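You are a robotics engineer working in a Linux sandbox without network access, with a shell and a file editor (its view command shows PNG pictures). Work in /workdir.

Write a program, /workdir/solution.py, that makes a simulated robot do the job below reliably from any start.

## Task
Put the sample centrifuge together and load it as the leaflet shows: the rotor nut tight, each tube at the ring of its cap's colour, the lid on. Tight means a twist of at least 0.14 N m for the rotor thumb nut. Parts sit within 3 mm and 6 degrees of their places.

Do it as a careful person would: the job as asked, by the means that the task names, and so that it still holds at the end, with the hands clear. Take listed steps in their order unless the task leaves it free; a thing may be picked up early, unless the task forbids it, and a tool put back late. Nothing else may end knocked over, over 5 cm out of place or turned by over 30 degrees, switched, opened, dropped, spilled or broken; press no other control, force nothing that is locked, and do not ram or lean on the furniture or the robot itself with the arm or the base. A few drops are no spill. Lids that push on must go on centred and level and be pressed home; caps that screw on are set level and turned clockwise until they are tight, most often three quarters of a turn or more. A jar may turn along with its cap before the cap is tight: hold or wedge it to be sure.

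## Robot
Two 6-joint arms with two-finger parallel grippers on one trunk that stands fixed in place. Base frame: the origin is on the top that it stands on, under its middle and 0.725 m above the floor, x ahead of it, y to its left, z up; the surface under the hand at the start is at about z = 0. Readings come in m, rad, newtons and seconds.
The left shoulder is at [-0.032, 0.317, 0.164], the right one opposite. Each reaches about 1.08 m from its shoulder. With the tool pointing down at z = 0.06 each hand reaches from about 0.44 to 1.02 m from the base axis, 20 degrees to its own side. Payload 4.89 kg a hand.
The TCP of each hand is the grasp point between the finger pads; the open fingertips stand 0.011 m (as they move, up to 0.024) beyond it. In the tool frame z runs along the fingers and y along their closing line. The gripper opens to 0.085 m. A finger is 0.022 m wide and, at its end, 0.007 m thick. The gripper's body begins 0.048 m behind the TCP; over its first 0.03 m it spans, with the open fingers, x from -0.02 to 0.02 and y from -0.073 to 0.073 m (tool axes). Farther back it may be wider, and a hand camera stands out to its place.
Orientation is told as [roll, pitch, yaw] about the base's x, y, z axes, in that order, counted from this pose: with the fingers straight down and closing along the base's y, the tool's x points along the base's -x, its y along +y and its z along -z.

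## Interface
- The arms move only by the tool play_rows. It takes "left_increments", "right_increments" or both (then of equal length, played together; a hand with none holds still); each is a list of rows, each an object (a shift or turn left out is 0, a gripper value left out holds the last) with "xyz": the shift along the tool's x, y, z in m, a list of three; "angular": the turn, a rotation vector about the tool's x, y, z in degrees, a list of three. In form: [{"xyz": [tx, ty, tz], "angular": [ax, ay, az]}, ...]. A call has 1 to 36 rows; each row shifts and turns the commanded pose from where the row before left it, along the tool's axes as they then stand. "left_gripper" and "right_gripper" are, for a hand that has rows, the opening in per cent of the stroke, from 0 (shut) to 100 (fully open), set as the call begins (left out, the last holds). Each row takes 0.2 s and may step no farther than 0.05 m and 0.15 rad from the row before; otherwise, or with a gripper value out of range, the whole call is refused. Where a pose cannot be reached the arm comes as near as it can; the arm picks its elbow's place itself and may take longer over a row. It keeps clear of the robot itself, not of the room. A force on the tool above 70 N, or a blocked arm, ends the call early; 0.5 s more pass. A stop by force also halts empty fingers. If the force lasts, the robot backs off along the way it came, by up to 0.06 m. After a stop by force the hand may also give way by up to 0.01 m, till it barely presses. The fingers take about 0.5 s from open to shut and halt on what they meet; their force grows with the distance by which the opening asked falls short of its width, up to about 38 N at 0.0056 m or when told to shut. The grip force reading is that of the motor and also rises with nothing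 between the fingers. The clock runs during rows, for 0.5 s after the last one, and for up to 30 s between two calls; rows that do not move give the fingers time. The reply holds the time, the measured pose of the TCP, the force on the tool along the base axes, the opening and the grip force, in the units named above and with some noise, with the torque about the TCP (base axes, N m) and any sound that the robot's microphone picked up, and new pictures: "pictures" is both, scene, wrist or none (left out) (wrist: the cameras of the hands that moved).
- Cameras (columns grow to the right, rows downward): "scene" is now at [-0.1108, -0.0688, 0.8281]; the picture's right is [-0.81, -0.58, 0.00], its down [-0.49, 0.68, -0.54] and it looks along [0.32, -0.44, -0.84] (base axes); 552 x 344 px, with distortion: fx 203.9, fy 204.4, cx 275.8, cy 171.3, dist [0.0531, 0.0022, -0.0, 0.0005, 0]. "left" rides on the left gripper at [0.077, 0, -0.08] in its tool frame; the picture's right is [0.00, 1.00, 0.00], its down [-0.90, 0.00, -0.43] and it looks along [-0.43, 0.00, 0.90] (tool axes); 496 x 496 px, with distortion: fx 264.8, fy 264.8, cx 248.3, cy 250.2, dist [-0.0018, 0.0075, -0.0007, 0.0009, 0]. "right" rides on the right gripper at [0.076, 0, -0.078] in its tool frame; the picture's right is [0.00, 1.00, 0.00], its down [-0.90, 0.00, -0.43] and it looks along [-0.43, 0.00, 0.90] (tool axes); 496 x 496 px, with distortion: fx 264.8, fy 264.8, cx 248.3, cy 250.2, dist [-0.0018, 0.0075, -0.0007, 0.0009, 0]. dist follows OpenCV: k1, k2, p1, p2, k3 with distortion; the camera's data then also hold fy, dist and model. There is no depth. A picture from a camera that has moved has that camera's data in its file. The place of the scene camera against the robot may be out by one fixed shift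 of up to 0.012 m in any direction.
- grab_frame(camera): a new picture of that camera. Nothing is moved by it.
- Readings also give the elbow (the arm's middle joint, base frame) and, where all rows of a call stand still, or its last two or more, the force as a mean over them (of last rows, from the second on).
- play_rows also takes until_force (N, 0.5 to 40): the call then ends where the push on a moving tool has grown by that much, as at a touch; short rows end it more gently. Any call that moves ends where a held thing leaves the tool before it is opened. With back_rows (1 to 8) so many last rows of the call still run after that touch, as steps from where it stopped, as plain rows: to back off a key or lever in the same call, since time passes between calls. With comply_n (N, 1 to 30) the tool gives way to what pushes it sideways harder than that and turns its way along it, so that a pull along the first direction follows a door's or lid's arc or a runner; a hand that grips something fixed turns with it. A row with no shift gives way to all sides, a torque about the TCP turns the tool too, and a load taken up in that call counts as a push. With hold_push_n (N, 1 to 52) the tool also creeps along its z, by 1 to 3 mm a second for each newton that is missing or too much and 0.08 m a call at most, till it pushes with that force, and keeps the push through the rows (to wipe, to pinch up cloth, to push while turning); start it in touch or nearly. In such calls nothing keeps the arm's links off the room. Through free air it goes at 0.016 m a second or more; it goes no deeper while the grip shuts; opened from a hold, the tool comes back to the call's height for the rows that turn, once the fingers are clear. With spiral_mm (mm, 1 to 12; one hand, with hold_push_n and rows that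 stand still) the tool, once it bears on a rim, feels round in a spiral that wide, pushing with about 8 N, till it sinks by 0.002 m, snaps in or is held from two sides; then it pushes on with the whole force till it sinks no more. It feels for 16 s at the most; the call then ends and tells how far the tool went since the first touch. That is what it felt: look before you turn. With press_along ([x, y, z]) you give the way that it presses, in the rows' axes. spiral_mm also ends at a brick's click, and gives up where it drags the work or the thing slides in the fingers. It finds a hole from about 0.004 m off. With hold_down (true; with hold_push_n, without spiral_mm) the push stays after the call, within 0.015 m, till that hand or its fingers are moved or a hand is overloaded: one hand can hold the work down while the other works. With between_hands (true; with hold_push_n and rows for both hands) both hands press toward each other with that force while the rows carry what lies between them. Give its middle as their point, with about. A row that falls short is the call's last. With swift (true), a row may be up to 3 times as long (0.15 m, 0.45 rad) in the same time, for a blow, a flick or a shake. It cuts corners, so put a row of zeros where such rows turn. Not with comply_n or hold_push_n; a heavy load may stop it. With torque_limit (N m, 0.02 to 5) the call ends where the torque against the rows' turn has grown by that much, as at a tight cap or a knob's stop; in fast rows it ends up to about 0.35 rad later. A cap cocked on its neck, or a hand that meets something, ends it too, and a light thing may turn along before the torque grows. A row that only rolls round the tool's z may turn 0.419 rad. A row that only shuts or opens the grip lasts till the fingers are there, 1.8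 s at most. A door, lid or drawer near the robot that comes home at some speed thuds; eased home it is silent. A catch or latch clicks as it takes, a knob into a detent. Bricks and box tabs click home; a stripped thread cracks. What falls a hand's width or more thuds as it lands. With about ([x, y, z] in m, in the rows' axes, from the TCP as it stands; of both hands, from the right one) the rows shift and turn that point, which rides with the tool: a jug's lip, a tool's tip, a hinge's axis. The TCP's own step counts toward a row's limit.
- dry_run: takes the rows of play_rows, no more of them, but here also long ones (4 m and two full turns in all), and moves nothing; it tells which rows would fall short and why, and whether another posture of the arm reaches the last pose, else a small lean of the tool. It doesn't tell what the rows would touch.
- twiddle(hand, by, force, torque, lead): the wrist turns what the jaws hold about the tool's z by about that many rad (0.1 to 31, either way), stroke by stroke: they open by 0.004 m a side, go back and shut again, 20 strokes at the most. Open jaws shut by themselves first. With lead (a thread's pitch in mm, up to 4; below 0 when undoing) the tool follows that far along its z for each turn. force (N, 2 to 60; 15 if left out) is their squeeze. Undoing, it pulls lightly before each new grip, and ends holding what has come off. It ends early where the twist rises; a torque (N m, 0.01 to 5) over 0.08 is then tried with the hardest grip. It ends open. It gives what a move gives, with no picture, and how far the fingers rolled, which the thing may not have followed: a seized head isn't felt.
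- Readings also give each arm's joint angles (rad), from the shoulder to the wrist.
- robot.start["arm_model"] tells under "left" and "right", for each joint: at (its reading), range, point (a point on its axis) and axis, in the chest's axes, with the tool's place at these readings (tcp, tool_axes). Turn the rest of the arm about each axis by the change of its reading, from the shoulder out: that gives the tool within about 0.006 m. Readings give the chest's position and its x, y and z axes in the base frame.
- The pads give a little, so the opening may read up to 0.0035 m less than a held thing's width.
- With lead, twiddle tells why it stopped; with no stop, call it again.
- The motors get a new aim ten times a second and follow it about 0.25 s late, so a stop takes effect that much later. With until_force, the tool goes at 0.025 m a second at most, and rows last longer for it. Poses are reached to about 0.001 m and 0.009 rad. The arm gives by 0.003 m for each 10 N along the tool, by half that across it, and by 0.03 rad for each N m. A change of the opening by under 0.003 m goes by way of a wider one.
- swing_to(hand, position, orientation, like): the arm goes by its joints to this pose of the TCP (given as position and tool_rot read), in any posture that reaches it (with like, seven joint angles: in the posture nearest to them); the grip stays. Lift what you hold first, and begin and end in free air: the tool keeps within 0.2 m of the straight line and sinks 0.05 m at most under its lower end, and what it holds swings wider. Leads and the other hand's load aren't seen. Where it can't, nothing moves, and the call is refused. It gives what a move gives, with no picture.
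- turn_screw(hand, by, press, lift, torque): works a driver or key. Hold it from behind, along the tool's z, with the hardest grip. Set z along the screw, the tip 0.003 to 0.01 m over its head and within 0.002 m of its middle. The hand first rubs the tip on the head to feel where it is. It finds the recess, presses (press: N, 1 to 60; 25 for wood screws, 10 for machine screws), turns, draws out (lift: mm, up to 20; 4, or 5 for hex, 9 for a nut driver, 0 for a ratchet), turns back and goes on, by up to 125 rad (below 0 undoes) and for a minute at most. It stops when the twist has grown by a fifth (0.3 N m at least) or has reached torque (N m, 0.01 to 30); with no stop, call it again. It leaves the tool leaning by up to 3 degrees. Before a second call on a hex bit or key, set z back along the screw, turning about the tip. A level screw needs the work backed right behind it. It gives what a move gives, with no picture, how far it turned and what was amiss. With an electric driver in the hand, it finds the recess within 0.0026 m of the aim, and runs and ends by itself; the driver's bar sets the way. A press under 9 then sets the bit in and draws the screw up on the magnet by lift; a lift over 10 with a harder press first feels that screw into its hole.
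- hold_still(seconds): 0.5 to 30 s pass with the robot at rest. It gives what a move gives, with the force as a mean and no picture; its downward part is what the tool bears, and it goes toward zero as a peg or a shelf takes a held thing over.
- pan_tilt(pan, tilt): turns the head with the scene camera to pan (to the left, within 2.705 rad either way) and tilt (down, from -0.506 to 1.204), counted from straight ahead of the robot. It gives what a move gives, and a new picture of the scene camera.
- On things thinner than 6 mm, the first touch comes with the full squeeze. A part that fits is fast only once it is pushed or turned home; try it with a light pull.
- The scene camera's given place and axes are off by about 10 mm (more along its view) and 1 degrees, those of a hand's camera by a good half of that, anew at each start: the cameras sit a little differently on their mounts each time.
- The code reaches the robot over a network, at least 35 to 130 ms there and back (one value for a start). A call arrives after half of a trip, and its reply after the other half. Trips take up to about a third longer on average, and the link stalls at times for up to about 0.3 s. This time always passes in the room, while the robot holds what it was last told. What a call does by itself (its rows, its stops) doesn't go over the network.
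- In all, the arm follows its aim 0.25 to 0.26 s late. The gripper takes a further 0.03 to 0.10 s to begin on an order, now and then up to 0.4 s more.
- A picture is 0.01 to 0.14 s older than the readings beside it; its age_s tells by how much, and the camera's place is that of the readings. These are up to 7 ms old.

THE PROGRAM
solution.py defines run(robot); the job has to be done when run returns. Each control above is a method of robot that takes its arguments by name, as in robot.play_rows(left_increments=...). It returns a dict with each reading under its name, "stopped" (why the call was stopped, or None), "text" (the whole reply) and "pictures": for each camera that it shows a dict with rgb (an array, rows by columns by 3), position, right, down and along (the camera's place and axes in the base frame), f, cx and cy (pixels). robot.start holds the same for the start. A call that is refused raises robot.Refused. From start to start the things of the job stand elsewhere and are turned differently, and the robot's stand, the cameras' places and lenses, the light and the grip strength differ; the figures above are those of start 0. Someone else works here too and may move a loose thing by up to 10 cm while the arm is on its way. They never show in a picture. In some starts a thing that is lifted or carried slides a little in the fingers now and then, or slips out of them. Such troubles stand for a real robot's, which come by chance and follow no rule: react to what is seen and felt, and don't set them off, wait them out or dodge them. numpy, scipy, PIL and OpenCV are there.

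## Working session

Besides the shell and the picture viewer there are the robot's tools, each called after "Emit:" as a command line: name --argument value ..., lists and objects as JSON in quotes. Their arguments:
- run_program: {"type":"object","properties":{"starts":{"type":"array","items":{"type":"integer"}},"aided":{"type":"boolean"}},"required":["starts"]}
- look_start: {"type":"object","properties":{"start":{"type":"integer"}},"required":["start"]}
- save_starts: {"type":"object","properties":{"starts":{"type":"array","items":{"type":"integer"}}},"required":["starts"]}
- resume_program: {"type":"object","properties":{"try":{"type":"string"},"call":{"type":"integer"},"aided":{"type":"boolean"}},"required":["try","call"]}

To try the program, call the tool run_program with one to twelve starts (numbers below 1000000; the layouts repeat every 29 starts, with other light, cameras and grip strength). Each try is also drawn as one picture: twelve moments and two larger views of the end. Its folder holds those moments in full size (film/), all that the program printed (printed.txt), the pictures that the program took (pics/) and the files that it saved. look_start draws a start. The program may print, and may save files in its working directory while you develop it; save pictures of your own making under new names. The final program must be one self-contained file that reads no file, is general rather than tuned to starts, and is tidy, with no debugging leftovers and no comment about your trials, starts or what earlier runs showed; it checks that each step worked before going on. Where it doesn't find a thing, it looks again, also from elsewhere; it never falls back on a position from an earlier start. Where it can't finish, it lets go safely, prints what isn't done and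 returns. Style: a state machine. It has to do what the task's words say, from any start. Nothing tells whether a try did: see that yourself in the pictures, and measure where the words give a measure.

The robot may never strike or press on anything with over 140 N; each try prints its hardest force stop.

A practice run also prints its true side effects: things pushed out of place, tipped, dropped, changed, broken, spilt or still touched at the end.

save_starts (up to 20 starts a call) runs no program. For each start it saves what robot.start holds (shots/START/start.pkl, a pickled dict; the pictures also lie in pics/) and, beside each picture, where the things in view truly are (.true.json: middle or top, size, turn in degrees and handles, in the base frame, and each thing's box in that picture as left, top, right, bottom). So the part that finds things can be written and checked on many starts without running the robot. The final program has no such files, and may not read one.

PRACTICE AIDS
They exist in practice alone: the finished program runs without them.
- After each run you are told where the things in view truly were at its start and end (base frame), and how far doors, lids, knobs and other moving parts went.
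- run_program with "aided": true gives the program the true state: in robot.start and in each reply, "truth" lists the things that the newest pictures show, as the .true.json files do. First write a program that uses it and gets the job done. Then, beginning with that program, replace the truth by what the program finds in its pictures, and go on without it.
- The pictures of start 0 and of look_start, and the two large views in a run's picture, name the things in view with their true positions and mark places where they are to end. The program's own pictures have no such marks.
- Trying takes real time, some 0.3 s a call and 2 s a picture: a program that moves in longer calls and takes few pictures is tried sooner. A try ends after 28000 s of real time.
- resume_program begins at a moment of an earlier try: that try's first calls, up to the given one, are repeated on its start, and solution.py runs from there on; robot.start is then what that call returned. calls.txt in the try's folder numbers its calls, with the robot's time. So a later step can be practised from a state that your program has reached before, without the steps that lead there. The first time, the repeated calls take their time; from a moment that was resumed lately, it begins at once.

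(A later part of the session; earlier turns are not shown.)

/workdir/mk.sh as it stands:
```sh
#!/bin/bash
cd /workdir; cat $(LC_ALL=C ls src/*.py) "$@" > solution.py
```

```bash
cd /workdir; cat src/cb_fit.py src/cc_find.py
```

```text
# ---------------------------------------------------------------- measuring by edges

PAD_EDGES = np.array([[(0.0107, 0.0450, 0.0081), (0.0107, 0.0485, 0.0081)],
                      [(0.0080, 0.0425, 0.0105), (-0.005, 0.0425, 0.0105)],
                      [(-0.0107, 0.04265, 0.003), (-0.0107, 0.04265, -0.022)]])     # of an open finger, tool frame


class Fit(NamedTuple):
    place: Place
    mount: np.ndarray
    match: float        # share of the outline in view that lies on edges of the pictures
    shown: float        # share of the outline that is in view
    hits: int           # how many points of the outline lie on edges


def nearest_edges(view, camera, points, tangents, reach):
    """For points of an outline: the edge pixel across each, the normal there, and whether that edge is clear."""
    pixels = view.project(points, camera)
    along = view.project(points + 1e-4 * tangents, camera) - pixels
    normals = along[:, ::-1] * (-1, 1) / (np.linalg.norm(along, axis=1, keepdims=True) + 1e-9)
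    steps = np.arange(-reach - 1.5, reach + 1.6, 0.25)
    across = (pixels[:, None] + steps[:, None] * normals[:, None]).astype(np.float32)
    colours = cv2.remap(view.tones, across[..., 0], across[..., 1], cv2.INTER_LINEAR)
    slopes, steps = np.linalg.norm(colours[:, 8:] - colours[:, :-8], axis=2), steps[4:-4]
    before, here, after = slopes[:, :-4], slopes[:, 2:-2], slopes[:, 4:]
    crests = np.where((here >= before) & (here >= after), here * (1 - 0.6 * (steps[2:-2] / reach) ** 2), 0)
    best = (np.arange(len(points)), crests.argmax(axis=1))
    bend = np.minimum(before[best] - 2 * here[best] + after[best], -1e-9)
    offsets = steps[2:-2][best[1]] + np.clip(0.25 * (before[best] - after[best]) / bend, -0.25, 0.25)
    return pixels + offsets[:, None] * normals, normals, crests[best] > 0.03


def support(view, kind, place, changes):
    """For each of many changes of a place, how well the picture's edges run along the part's outline."""
    points, tangents = outline(kind, (view.eye - place.origin) @ place.axes)
    if not len(points):
        return np.zeros(len(changes))
    turns, pivot = Rotation.from_rotvec(changes[:, 3:]).inv().as_matrix(), kind.hold * UP
    pixels, ahead = (view.project(place.at((local - pivot) @ turns + pivot + changes[:, None, :3])).astype(np.float32)
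                     for local in (points, points + 1e-3 * tangents))
    angle = 2 * np.arctan2(*np.moveaxis(ahead - pixels, -1, 0))
    real, imaginary = (cv2.remap(part, pixels, None, cv2.INTER_LINEAR) for part in view.edges)
    return (real * np.cos(angle) - imaginary * np.sin(angle)).mean(axis=1)


def likely_fits(view, kind, place, changes, slack):
    """The fits that start from the most promising of these changes of a place."""
    scores = support(view, kind, place, changes)
    scale = np.where(np.greater(slack, 0), slack, 1.0)
    for _ in range(5):
        change = changes[scores.argmax()]
        scores[np.abs((changes - change) / scale).max(axis=1) < 1.2] = -1
        yield fit([view], kind, place.changed(change, kind.hold), slack, reaches=(3, 2, 1.5))


def pad_outline(view):
    """Points and tangents of the edges of the wide open fingers."""
    starts, ends = view.tool.at(np.vstack([PAD_EDGES, PAD_EDGES * (1, -1, 1)]).swapaxes(0, 1))
    tangents = (ends - starts) / np.linalg.norm(ends - starts, axis=1, keepdims=True)
    return np.vstack(np.linspace(starts, ends, 10)), np.tile(tangents, (10, 1))


def fit(views, kind, place, slack, mount_slack=None, reaches=(4, 2.5, 1.5), above=-1.0):
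    """Fit a part's outline, as far as it is above the given z, to pictures.

    slack tells how far the place may be off, in shifts along and turns about the part's axes.
    With mount_slack, the mount of the camera that took all the pictures is fitted too, also by the open fingers.
    """
    slack = np.concatenate([slack, np.zeros(6) if mount_slack is None else mount_slack])
    free = np.flatnonzero(slack)

    def model(values):
        change = np.zeros(12)
        change[free] = values * slack[free]
        return place.changed(change[:6], kind.hold), [view.mount + change[6:] for view in views]

    def misses(values, matches):
        guess, mounts = model(values)
        return np.concatenate([
            ((views[index].project(guess.at(points) if on_part else points, views[index].given.changed(mounts[index]))
              - pixels) * normals).sum(1) for index, on_part, points, pixels, normals in matches])

    values = np.zeros(len(free))
    for reach in reaches:
        guess, mounts = model(values)
        matches, shown = [], []
        for index, view in enumerate(views):
            camera = view.given.changed(mounts[index])
            points, tangents = outline(kind, (camera.origin - guess.origin) @ guess.axes)
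            if not len(points):
                return Fit(guess, mounts[0], 0.0, 0.0, 0)
            high = guess.at(points)[:, 2] > above
            pixels, normals, found = nearest_edges(view, camera, guess.at(points), tangents @ guess.axes.T, reach)
            seen = view.free(view.project(guess.at(points), camera))
            found &= seen & high
            matches.append((index, True, points[found], pixels[found], normals[found]))
            shown.extend(seen[high])
            if mount_slack is not None:
                points, tangents = pad_outline(view)
                pixels, normals, found = nearest_edges(view, camera, points, tangents, reach)
                matches.append((index, False, points[found], pixels[found], normals[found]))
        for _ in range(4 if len(free) else 0):
            miss = misses(values, matches)
            slopes = np.column_stack([misses(values + step, matches) - miss for step in 1e-3 * np.eye(len(free))]) / 1e-3
            weights = 1 / ((reach / 4) ** 2 + miss ** 2)
            values = values - np.linalg.solve(slopes.T * weights @ slopes + np.eye(len(free)),
                                              slopes.T * weights @ miss + values)
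    guess, mounts = model(values)
    hits = np.count_nonzero(np.abs(misses(values, [match for match in matches if match[1]])) < 0.7)
    return Fit(guess, mounts[0], hits / max(sum(shown), 1), float(np.mean(shown)), hits)


# ---------------------------------------------------------------- finding the parts

@dataclass(eq=False)
class Thing:
    """A part on the bench."""
    kind: Kind
    place: Place
    score: float
    colour: str = ""

    @property
    def xy(self):
        return self.place.at(self.kind.height / 2 * UP)[:2]

    @property
    def lying(self):
        return self.place.axes[2, 2] < 0.5

    @property
    def sure(self):
        return self.score > (0.4 if self.kind.radius > 0.05 else 0.85)

    def cylinders(self):
        """Upright cylinders (x, y, radius, top) that hold it."""
        kind, z = self.kind, self.place.origin[2]
        if kind is BASE:
            corners = self.place.at(circle(0.1, 0.05, 4))
            return [(*self.xy, kind.radius, kind.height), (*self.xy, 0.06, 0.163),
                    *((x, y, 0.036, top) for x, y, top in corners)]
        if kind in (ROTOR, LID):
            return [(*self.xy, kind.radius, z + kind.floor), (*self.xy, kind.width / 2, z + kind.height)]
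        if self.lying:
            axis = self.place.at(np.outer(np.linspace(0.005, kind.height - 0.005, 6), UP))
            return [(x, y, kind.radius, 2 * kind.radius) for x, y, _ in axis]
        return [(*self.xy, kind.radius, z + kind.height)]


def chroma(rgb):
    """Hue angle and saturation."""
    red, green, blue = np.moveaxis(rgb, -1, 0)
    return np.arctan2(0.866 * (green - blue), red - (green + blue) / 2), 1 - rgb.min(-1) / (rgb.max(-1) + 0.02)


def tinted(rgb, colour, least=0.3):
    hue, saturation = chroma(rgb)
    middle, spread = HUES[colour]
    return (np.abs(wrap(hue - middle)) < spread) & (saturation > least)


def band(view, middle, inner, outer, count=24):
    """Colours on a level annulus, by radius and angle."""
    return view.colours(middle + np.linspace(inner, outer, 3)[:, None, None] * circle(1.0, 0.0, count))[0]


def edge_field(view, xs, ys, z):
    """The doubled direction of the edges in a level plane, of length near 1 where they are clear."""
    pixels = view.project(grid(xs, ys, z)).astype(np.float32)
    tones = cv2.remap(view.tones, pixels, None, cv2.INTER_LINEAR)
    return doubled_edges(tones, 0.144 * (xs[1] - xs[0])) * view.free(pixels)


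def roundness(field, radius, spread):
    """At each cell, how well the edges follow a circle round it. Lengths are in cells."""
    reach = math.ceil(radius + 2 * spread)
    x, y = np.mgrid[-reach:reach + 1, -reach:reach + 1]
    ring = np.exp(-0.5 * ((np.hypot(x, y) - radius) / spread) ** 2)
    angle = 2 * np.arctan2(x, y)
    return sum(cv2.filter2D(part, -1, (ring * wave(angle) / ring.sum()).astype(np.float32),
                            borderType=cv2.BORDER_CONSTANT) for part, wave in zip(field, (np.cos, np.sin)))


def brightness(colours):
    return float(np.median(colours.mean(-1))) + 0.01


def rotor_pattern(view, origin):
    """The yaw of the slot, which lies across the red rings, and how well the rings' colours fit it."""
    yaws = np.radians(np.arange(0, 180, 3))
    rims = ring_middles()[:, None] + circle(0.015, 0.0, 12)
    points = np.array([Place.upright(origin, origin[2], yaw).at(rims) for yaw in yaws])
    colours = view.colours(points.reshape(len(yaws), -1, 3))[0].reshape(len(yaws), 3, -1, 3)
    red, yellow, blue = (tinted(colours, colour).mean(2) for colour in COLOURS)
    shares = (red[:, 0] + np.maximum(yellow[:, 1] + blue[:, 2], blue[:, 1] + yellow[:, 2])) / 3
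    weights = np.maximum(shares - 0.7 * shares.max(), 0)
    return float(np.angle(weights @ np.exp(2j * yaws)) / 2), float(shares.max())


def cap_colour(colours):
    """How clearly these colours are those of a tube's cap, from 0 to 1, and of which."""
    share, colour = max((tinted(colours, colour, 0.25).mean(), colour) for colour in COLOURS)
    return ramp(share, 0.5, 0.9), colour


def unpainted(*parts):
    """1 if these colours may be those of bare steel, which mirrors grey and the walls' blue."""
    return ramp(max(tinted(part, colour).mean() for part in parts for colour in ("red", "yellow", "green")), 0.5, 0.2)


def likeness(view, kind, place):
    """How well the colours fit this kind of part, from 0 to 1, and a tube's colour."""
    origin, top = place.origin, place.at(kind.height * UP)
    if place.axes[2, 2] < 0.5:
        colours = view.colours(place.at(grid([0.0], np.linspace(-0.005, 0.005, 5), 0.0)
                                        + np.linspace(-0.004, 0.004, 5)[:, None, None] * UP + kind.hold * UP))[0]
        return cap_colour(colours) if kind is TUBE else (unpainted(colours), "")
    if kind is ROTOR:
        return ramp(rotor_pattern(view, origin)[1], 0.15, 0.4), ""
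    if kind is TUBE:
        return cap_colour(band(view, top, 0.001, 0.007))
    if kind in (WASHER, NUT):
        hole, face = band(view, top, 0.0, 0.002), band(view, top, 0.0075, 0.013)
        level = brightness(face)
        pierced = np.linalg.norm(hole.mean((0, 1)) - face.mean((0, 1))) / level
        uneven = np.linalg.norm(face[0].mean(0) - face[-1].mean(0)) / level
        glare = 0.7 * ramp(level / brightness(band(view, top, 0.021, 0.026)), 1.1, 1.3) * (kind is WASHER)
        paint = ramp(tinted(face, "green" if kind is NUT else "yellow", 0.2).mean(), 0.5, 0.9)
        return max(paint, glare) * ramp(pierced - uneven, 0.0, 0.2), ""
    if kind is BUCKET:
        inside, rim, beside = (band(view, top, *radii) for radii in ((0.002, 0.0075), (0.011, 0.013), (0.017, 0.021)))
        hollow = ramp(max(brightness(rim), brightness(beside)) / brightness(inside), 0.95, 1.3)
        in_rack = ramp(brightness(beside), 1.15, 1.4) * ramp(brightness(rim) / brightness(beside), 1.1, 1.0)
        grey_inside, grey_rim = (ramp(np.median(chroma(part)[1]), 0.45, 0.25) for part in (inside, rim))
        plain = unpainted(inside, rim) * max(grey_inside, 0.8 * grey_rim, 0.6)
        return hollow * plain * (1 - 0.5 * in_rack) * ramp(brightness(beside), 0.15, 0.4), ""
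    dark, wide = band(view, top, 0.007, 0.011), band(view, origin + 0.06 * UP, 0.035, 0.055)
    warmth = float(np.median((wide[..., 0] - wide[..., 2]) / (wide.mean(-1) + 0.01)))
    tone = ramp(warmth, -0.03, 0.03) if kind is BASE else ramp(warmth, 0.06, 0.0)
    return tone * ramp(brightness(wide) / brightness(dark), 1.1, 1.5), ""


def window(middle, reach, step):
    """x and y of a square grid round a point, as far as it lies over the bench."""
    span = np.arange(-reach, reach + step, step)
    xs = middle[0] + span
    return xs[(xs > BENCH[0]) & (xs < BENCH[1])], middle[1] + span


def peaks(scores, spacing, least):
    """The cells where the scores peak, best first."""
    cells = np.argwhere((scores == maximum_filter(scores, int(spacing) | 1)) & (scores > least))
    return cells[np.argsort(-scores[tuple(cells.T)])]


def find(view, kind, middle=None, reach=0.42, z=None):
    """Upright parts of one kind that a picture seems to show, within reach of the middle, best first."""
    z = kind.stands if z is None else z
    middle = view.ground((248, 220), z) if middle is None else middle
    step = 0.0025 if kind.radius > 0.05 else 0.0014 if reach > 0.2 else 0.001
    xs, ys = window(middle, reach + kind.radius + 0.004, step)
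    if len(xs) < 3:
        return []
    fields = {height: edge_field(view, xs, ys, z + height) for height in {mark[1] for mark in kind.marks}}
    scores = sum(share * roundness(fields[height], radius / step, 0.8) for radius, height, share in kind.marks)
    things = []
    for i, j in peaks(scores, kind.radius / step, 0.22)[:80]:
        place = Place.upright((xs[i], ys[j]), z)
        if apart(place.origin, middle) <= reach and np.linalg.norm(place.origin - view.eye) < 0.62:
            like, colour = likeness(view, kind, place)
            if like * scores[i, j] > 0.2:
                yaw = rotor_pattern(view, place.origin)[0] if kind is ROTOR else 0.0
                things.append(Thing(kind, Place.upright(place.origin, z, yaw), like * float(scores[i, j]), colour))
    return sorted(things, key=lambda thing: -thing.score)


def likeness_of_profile(field, kind, yaw, step):
    """At each cell, how well the edges follow a part that lies there: its profile, and streaks that end with it."""
    place, reach = lying_place(kind, (0, 0), yaw), math.ceil((0.5 * kind.height + 0.03) / step)
    points, tangents = outline(kind, (UP - place.origin) @ place.axes)
    groups = [(1.0, points * (1, 1.08, 1), tangents)]
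    for weight, low, high in ((0.6, 0.005, kind.height - 0.005), (-0.25, -0.02, -0.005),
                              (-0.25, kind.height + 0.005, kind.height + 0.02)):
        streaks = np.mgrid[0:1, -0.01:0.01:15j, low:high:40j].reshape(3, -1).T
        groups.append((weight, streaks, np.tile(UP, (len(streaks), 1))))
    kernel = np.zeros((2 * reach + 1, 2 * reach + 1), np.complex64)
    for weight, points, tangents in groups:
        cells, along = np.rint(place.at(points)[:, :2] / step).astype(int) + reach, tangents @ place.axes.T
        np.add.at(kernel, tuple(cells.T), weight * np.exp(2j * np.arctan2(-along[:, 1], along[:, 0])) / len(cells))
    return sum(cv2.filter2D(part, -1, cv2.GaussianBlur(wave, (0, 0), 0.8), borderType=cv2.BORDER_CONSTANT)
               for part, wave in zip(field, (kernel.real, kernel.imag)))


def find_lying(view, kind, middle=None, reach=0.33, clearance=None):
    """Parts of one kind that a picture seems to show fallen over, within reach of the middle, best first.

    clearance tells where the bench was bare before.
    """
    middle, step = view.eye if middle is None else middle, 0.0014
    xs, ys = window(middle, reach + kind.height / 2, step)
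    if not kind.lies or len(xs) < 3:
        return []
    field = edge_field(view, xs, ys, kind.radius)
    yaws = np.radians(np.arange(0, 360, 7.5))
    scores = np.array([likeness_of_profile(field, kind, yaw, step) for yaw in yaws])
    best = scores.max(axis=0)
    if clearance:
        best *= np.clip(2 * cv2.blur(np.float32(clearance(grid(xs, ys, 0.0)) > 0), (15, 15)), 0.5, 1)
    things = []
    for i, j in peaks(best, 15, 0.25):
        if len(things) < 6 and apart((xs[i], ys[j]), middle) <= reach:
            place = lying_place(kind, (xs[i], ys[j]), yaws[scores[:, i, j].argmax()])
            like, colour = max(likeness(view, kind, each) for each in (place, reversed_place(kind, place)))
            if like > 0.5:
                seen = remeasured(view, Thing(kind, place, like, colour))
                score = like * float(best[i, j]) * ramp(seen.match, 0.1, 0.7) * (seen.shown > 0.7)
                things.append(Thing(kind, seen.place, score, colour))
    return sorted((thing for thing in things if thing.score > 0.25), key=lambda thing: -thing.score)


def remeasured(view, thing):
    """The best fit of a thing within a few millimetres of its supposed place; of a lying one, either way round."""
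    kind, steps = thing.kind, np.linspace(-0.005, 0.005, 11)
    if thing.lying:
        places = thing.place, reversed_place(kind, thing.place)
        spans, slack = (0, steps, 1.6 * steps, 25 * steps, 0, 0), (0, 0.002, 0.002, 0.06, 0, 0)
    else:
        places = [thing.place]
        spans, slack = (steps, steps, 0, 0, 0, 0), (0.002, 0.002, 0, 0, 0, 0.05 * (kind is ROTOR))
    fits = []
    for place in places:
        changes = np.stack(np.meshgrid(*spans), axis=-1).reshape(-1, 6)
        seen = max(likely_fits(view, kind, place, changes, slack), key=lambda each: each.match)
        like, colour = likeness(view, kind, seen.place) if kind is TUBE else (1.0, "")
        fits.append(seen._replace(place=at_rest(kind, seen.place),
                                  match=seen.match * (like > 0 and colour == thing.colour)))
    return max(fits, key=lambda each: each.match)


def fuse(sightings, kind):
    """Weigh what several pictures show of one kind: each that has the place in view counts for or against."""
    seeds = sorted((thing for _, things in sightings for thing in things), key=lambda thing: -thing.score)

    def same(one, other):
        near = 0.025 if kind.radius > 0.05 else 0.01 if one.lying else 0.005
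        return apart(one.xy, other.xy) < near and one.lying == other.lying

    fused = []
    for seed in seeds[:150]:
        if any(same(seed, thing) for thing in fused):
            continue
        top, votes, spots = seed.place.at(kind.marks[0][1] * UP), [], []
        for view, things in sightings:
            alike = [thing for thing in things if same(thing, seed) and thing.colour == seed.colour]
            trust = ramp(np.linalg.norm(top - view.eye), 0.7, 0.35)
            if alike:
                votes.append((trust * (alike[0].score - 0.25), (top - view.eye)[:2] / (top - view.eye)[2]))
                spots.append((alike[0].xy, trust * alike[0].score + 1e-6))
            elif view.shows(top + circle(kind.radius, 0.0, 8)):
                votes.append((-0.3 * trust, None))
        score, slants = 0.0, []
        for vote, slant in sorted(votes, key=lambda item: -item[0]):
            repeated = slant is not None and any(np.linalg.norm(slant - other) < 0.3 for other in slants)
            score += 0.2 * vote if repeated else vote
            slants += [] if slant is None else [slant]
        shift = np.average([spot for spot, _ in spots], axis=0, weights=[weight for _, weight in spots]) - seed.xy
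        fused.append(Thing(kind, seed.place._replace(origin=seed.place.origin + point(shift, 0)), score, seed.colour))
    kept = []
    for thing in sorted(fused, key=lambda thing: -thing.score):
        if thing.score > 0 and all(apart(thing.xy, other.xy) > 1.8 * kind.radius for other in kept):
            kept.append(thing)
    return kept


def mount_from(views, rotor):
    """The camera's mount that makes its pictures of the rotor agree, or None if they do not."""
    seen = []
    for view in views:
        things = [thing for lift in (-0.014, -0.005, 0.005, 0.014)
                  for thing in find(view, ROTOR, rotor.origin, 0.13, rotor.origin[2] + lift)]
        if things:
            guess = max(things, key=lambda thing: thing.score).place
            alone = fit([view], ROTOR, guess, (0.005, 0.005, 0.01, 0.02, 0.02, 0.05), reaches=(6, 4, 2.5, 1.5))
            if alone.match > 0.6:
                seen.append((view, alone.place))
    if len(seen) < 4:
        return None
    first = seen[0][1]
    start, rings = Place.upright(first.origin, rotor.origin[2], first.yaw), ring_middles()
    pixels = [view.project(place.at(rings if abs(wrap(place.yaw - first.yaw)) < 1.57 else rings * (-1, -1, 1)))
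              for view, place in seen]
    mount_slack = np.array([0.006, 0.006, 0.01, 0.012, 0.012, 0.012])

    def misses(values):
        points = start.changed(np.array([*values[6:9], 0, 0, values[9]])).at(rings)
        off = [view.project(points, view.given.changed(values[:6])) - known for (view, _), known in zip(seen, pixels)]
        return np.concatenate([np.ravel(off) / 0.3, values[:6] / mount_slack, [values[8] / 0.001]])

    values = least_squares(misses, np.zeros(10), x_scale=0.01).x
    trial = [View(view.picture, view.given, values[:6], view.tool, view.opening) for view, _ in seen]
    joint = fit(trial, ROTOR, start.changed(np.array([*values[6:9], 0, 0, values[9]])),
                (0.002, 0.002, 0.001, 0, 0, 0.02), mount_slack)
    return joint.mount if joint.match > 0.7 else None


def with_best_tilt(view, kind, seen, was, closing, slack):
    """A fit of a long part is ruled by its top: swing it about that, and no farther from its old tilt than it pays."""
    swung = [fit([view], kind, seen.place.changed(np.r_[0, 0, 0, tilt * closing], kind.height), slack, reaches=(3, 2, 1.5))
             for tilt in np.arange(-0.3, 0.31, 0.04) if kind.collar]
    return max([seen, *swung],
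               key=lambda each: each.hits * each.match - 100 * np.linalg.norm(each.place.axes[:, 2] - was.axes[:, 2]))


def in_hand(view, kind, held):
    """How a held part sits: as it was taken, unless a slid place fits the picture much better."""
    frame = Place(*view.tool)
    was = held.carried_by(frame)
    if kind is ROTOR:
        tight, loose = (0.002, 0.002, 0.002, 0.03, 0.03, 0.05), (0.003, 0.003, 0.003, 0.08, 0.08, 0.08)
    else:
        tight, loose = (0.0005, 0.0007, 0.0005, 0.005, 0.015, 0), (0.0015, 0.0007, 0.0015, 0.01, 0.05, 0)
    best = fit([view], kind, was, tight, reaches=(3, 2, 1.5))
    if best.match < 0.8:
        closing = frame.axes[:, 1] @ was.axes
        outs, ups, tilts = np.mgrid[-0.009:0.0091:0.001, -0.012:0.0161:0.001, -0.4:0.41:0.04].reshape(3, -1, 1)
        changes = np.hstack([outs * np.cross(closing, UP) + ups * UP, tilts * closing])
        better = [slid for slid in likely_fits(view, kind, was, changes, loose)
                  if slid.hits > best.hits and slid.match > max(best.match + 0.15, 0.5)]
        if better:
            best = with_best_tilt(view, kind, max(better, key=lambda slid: slid.match), was, closing, tight)
    return best._replace(place=best.place.within(frame))


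def is_home(views, kind, seat, colour):
    """Whether the pictures show a part on this seat, and a tube with a cap of this colour."""
    seen = fit(views, kind, seat, (0.0015, 0.0015, 0, 0, 0, 0), above=ROTOR_TOP * (kind is not LID))
    if kind in (WASHER, NUT, TUBE):
        like, tint = max(likeness(view, kind, seen.place) for view in views)
        if like < 0.3 or tint != colour:
            return False
    return seen.match > 0.45 and apart(seen.place.origin, seat.origin) < 0.0025
```

```bash
cd /workdir; ./mk.sh dev/log.py; python3 -c "import ast;ast.parse(open('solution.py').read())"; cat dev/log.py; cat dev/drop.py; cat dev/snap.py; nproc
```

```text
import pickle, time, traceback
np.set_printoptions(precision=4, suppress=True, linewidth=200)
class Tap:
    def __init__(s, robot, out):
        s._r, s._out, s.n, s.start, s.Refused, s.t = robot, out, 0, robot.start, robot.Refused, 0
    def __getattr__(s, name):
        def call(**kw):
            rep = getattr(s._r, name)(**kw); s.n += 1; s.t = rep.get('time', s.t); s.last = rep
            if name == 'dry_run':
                s.n -= 0
                if 'short' in rep['text']: s._out.write(f"    #{s.n} dry {rep['text'][:250]}\n")
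                return rep
            h = kw.get('hand') or ('left' if 'left_increments' in kw else 'right')
            odd = [l for l in rep['text'].split('\n') if not l.startswith(('left_', 'right_', 'chest', 'head', 'time', 'truth', 'left joints', 'right joints', 'stops so far')) and 'picture' not in l[:40] and l.strip()]
            if any(w in ' '.join(odd) for w in ('leant', 'struck', 'thud', 'heard', 'sound', 'left the', 'blocked', 'above 70')): print(f'#{s.n}', ' | '.join(odd)[:140])
            opts = {k: v for k, v in kw.items() if not k.endswith('increments') and k not in ('pictures', 'press_along')}
            s._out.write(f"    #{s.n} {h[0]} {len(kw.get(h + '_increments', []))} {opts or ''} p{np.array(rep[h + '_position'])} r{np.round(rep[h + '_tool_rot'], 3)} w{rep[h + '_width']} F{rep[h + '_force']} e{np.round(1000 * (rep[h + '_position'] - s.rig.aim[h][0]), 1)} {' | '.join(odd)[:330]}\n")
            return rep
        return call
def snapshot(job, name):
    room, rig = job.room, job.rig
    T = lambda t: t and (t.kind.name, tuple(t.place), t.score, t.colour)
    return dict(state=name, room=dict(wall=room.wall, back=room.back, clutter=room.clutter, nooks=list(room.nooks), holes=list(room.holes)), base=T(room.base), things=[T(t) for t in room.things],
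                mounts=dict(rig.mounts), lenses={h: tuple(x) for h, x in rig.lenses.items()}, hands=list(job.scout.hands), steps=[(s.kind.name, s.ring) for s in job.steps],
                rotor=job.rotor and tuple(job.rotor), colours=job.ring_colours, hand=job.hand, held=job.held and tuple(job.held), losses={k.name: list(x) for k, x in job.losses.items()}, tight=job.tight,
                plan=job.plan and (job.plan.hand, T(job.plan.thing), tuple(job.plan.pose), job.plan.direct), goal=job.goal and tuple(job.goal))
def restored(robot, S):
    K = {k.name: k for k in KINDS}; T = lambda t: t and Thing(K[t[0]], Place(*t[1]), t[2], t[3])
    robot.start['arm_model'] = S['arm_model']; robot.start['pictures'] = {h: dict(position=[0, 0, 0], right=[1, 0, 0], down=[0, 1, 0], along=[0, 0, 1]) for h in HANDS}
    job = Job(robot); room, rig = job.room, job.rig
    vars(room).update(S['room']); room.base = T(S['base']); room.things = [T(t) for t in S['things']]
    rig.mounts = S['mounts']; rig.lenses = {h: Place(*x) for h, x in S['lenses'].items()}; rig.stops = None; job.scout.hands = S['hands']
    job.steps = [Step(K[n], r) for n, r in S['steps']]; job.rotor = S['rotor'] and Place(*S['rotor']); job.ring_colours = S['colours']; job.hand = S['hand']; job.losses.update({K[n]: x for n, x in S.get('losses', {}).items()}); job.tight = S['tight']
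    job.scout.bare = S['bare'].astype(np.float32) * 0.001; job.goal = S['goal'] and Pose(*S['goal'])
    if S['plan']:
        t = T(S['plan'][1]); t = next((x for x in room.things if apart(x.xy, t.xy) < 1e-6), t); job.plan = Plan(0, S['plan'][0], t, Pose(*S['plan'][2]), S['plan'][3])
    if S['held']: job.take_up(Place(*S['held']))
    first = getattr(job, 'locate'); job.locate = lambda: State[S['state'].upper()]
    return job
SNAP = None
def hook(job, say): pass
def run(robot):
    snaps = {}
    out = open('log.txt', 'w'); tap = Tap(robot, out); job = restored(tap, SNAP) if SNAP else Job(tap); tap.rig = job.rig; views = []; now = {}
    def say(*a): out.write(' '.join(str(x) for x in a) + '\n'); out.flush()
    orig = job.rig.view_of
    def view_of(hand, reply):
        v = orig(hand, reply)
        views.append(dict(n=tap.n, hand=hand, tool=tuple(v.tool), given=tuple(v.given), opening=v.opening, mount=v.mount, state=now.get('state'), step=now.get('step'),
                          held=None if job.held is None else tuple(job.held), rotor=None if job.rotor is None else tuple(job.rotor), truth=reply.get('truth'),
                          thing=job.plan and tuple(job.plan.thing.place), picture={k: x for k, x in v.picture.items() if k != 'rgb'}, screens=v.screens))
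        return v
    job.rig.view_of = view_of
    hook(job, say)
    def wrapped(name):
        f = getattr(job, name)
        def g():
            now['state'], now['step'] = name, str(job.steps[0]) if job.steps else ''
            snaps[tap.n] = snapshot(job, name)
            say(f'{name.upper()} [{now["step"]}] #{tap.n} t={tap.t:.0f} cpu={time.process_time():.0f}')
            try: r = f()
            except Exception as e:
                say('  TROUBLE', e)
                if not isinstance(e, Trouble): print('CRASH', traceback.format_exc()[-700:])
                raise
            if name in ('search', 'inspect'): say('  cands', [(*np.round(t.xy, 4).tolist(), t.lying and round(bearing(t.place.axes[:, 2]), 2), round(t.score, 2)) for t in job.candidates()])
            if name in ('locate', 'measure', 'survey'):
                say('  wall', job.room.wall, 'base', job.room.base.place.origin, job.room.base.place.yaw, [(t.kind.name, t.colour, *np.round(t.xy, 3).tolist(), round(t.score, 2)) for t in job.room.things])
            if name == 'calibrate': say('  mounts', job.rig.mounts)
            if name == 'choose' and r is State.APPROACH: p = job.plan; say('  plan', round(p.cost, 2), p.hand, p.thing.xy, p.thing.colour, round(p.pose.yaw, 2), p.pose.pitch, p.direct)
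            return r
        return g
    for st in State:
        if st is not State.END: setattr(job, st.name.lower(), wrapped(st.name.lower()))
    G = globals(); fit0, in_hand0, is_home0 = G['fit'], G['in_hand'], G['is_home']
    last = {}
    def fit1(vs, kind, place, *a, **k):
        r = last['r'] = fit0(vs, kind, place, *a, **k); return r
    def is_home1(vs, kind, seat, colour):
        ok = is_home0(vs, kind, seat, colour); r = last['r']
        say('  home', ok, kind.name, 'd', np.round(1000 * (r.place.origin - seat.origin), 1), 'z %.3f match %.2f shown %.2f' % (seat.origin[2], r.match, r.shown)); return ok
    G['is_home'] = is_home1
    spot0 = job.scout.spot
    def spot1(view, thing):
        p = spot0(view, thing)
        say('  spot', None if p is None else (np.round(p.origin, 4).tolist(), np.round(1000 * (p.origin - thing.place.origin), 1).tolist(), round(fit0([view], thing.kind, p, np.zeros(6), reaches=(1.5,)).match, 2)))
        if p is not None and apart(p.origin, thing.place.origin) > 0.008: print(f'#{tap.n} moved', thing.kind.name, np.round(1000 * (p.origin - thing.place.origin)))
        return p
    job.scout.spot = spot1
    def in_hand1(view, kind, held):
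        now['quiet'] = True; r = in_hand0(view, kind, held); now['quiet'] = False
        d = np.round(1000 * (r.place.at(kind.hold * UP) - held.at(kind.hold * UP)), 1); turn = np.round(Rotation.from_matrix(r.place.axes @ held.axes.T).as_rotvec(), 3)
        say('  in_hand', kind.name, 'd', d, 'turn', turn, 'match %.2f' % r.match)
        if np.abs(d).max() > 2.5 or np.abs(turn).max() > 0.05: print(f'#{tap.n} slid', kind.name, d, turn[1], '%.2f' % r.match)
        return r
    G['fit'], G['in_hand'] = fit1, in_hand1
    try: job.run()
    except Exception: print(traceback.format_exc()[-900:])
    finally:
        G['fit'], G['in_hand'], G['is_home'] = fit0, in_hand0, is_home0
        say('END', tap.n, tap.t); print('calls', tap.n, 'time', tap.t, 'pics', len(views), 'cpu', round(time.process_time()))
        pickle.dump(views, open('views.pkl', 'wb')); job.scout.clearance(np.zeros((1, 2))); pickle.dump((snaps, np.minimum(job.scout.bare * 1000, 255).astype(np.uint8), robot.start['arm_model']), open('snaps.pkl', 'wb')); out.close()

def hook(job, say):
    # practice only: shortened job in which the first bucket and the first tube are let fall
    job.steps = [s for s in job.steps if s.kind is ROTOR or s.kind in (BUCKET, TUBE) and s.ring < 2]
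    done = set(); grip0 = job.grip; rng = np.random.default_rng(int(1e4 * abs(job.rig.pose('left').p).sum()))
    def grip():
        r = grip0(); rig, h = job.rig, job.hand
        if job.kind in (BUCKET, TUBE) and job.steps[0] not in done:
            done.add(job.steps[0]); here = rig.pose(h)
            spots = job.planner.bare_spots(here.p, job.seat(), 0.03)
            for s in spots[rng.integers(0, 20)::7]:
                p = Pose(point(s, job.kind.height + 0.08), here.yaw + rng.uniform(-1, 1), rng.choice([-0.35, 0.35]))
                if rig.gap(h, p, 0.05) > 0.015:
                    try: rig.travel(h, p)
                    except NoWay: continue
                    rig.play(h, [], 0.06, rest=8); say('  DROPPED at', p); print('dropped', job.kind.name, np.round(s, 3))
                    raise Trouble('practice drop')
        return r
    job.grip = grip
# usage: snap.py RUN CALL  -> dev/snap_.py
import sys,pickle,zlib,base64
snaps,bare,am=pickle.load(open(f'/workdir/runs/{sys.argv[1]}/snaps.pkl','rb'))
S=dict(snaps[int(sys.argv[2])],bare=bare,arm_model=am); print(S['state'],S['steps'][:1])
if len(sys.argv)>3: S['state']=sys.argv[3]
open('/workdir/dev/snap_.py','w').write("\nimport zlib, base64\nSNAP = pickle.loads(zlib.decompress(base64.b64decode(%r)))\n"%base64.b64encode(zlib.compress(pickle.dumps(S))).decode())
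2
```

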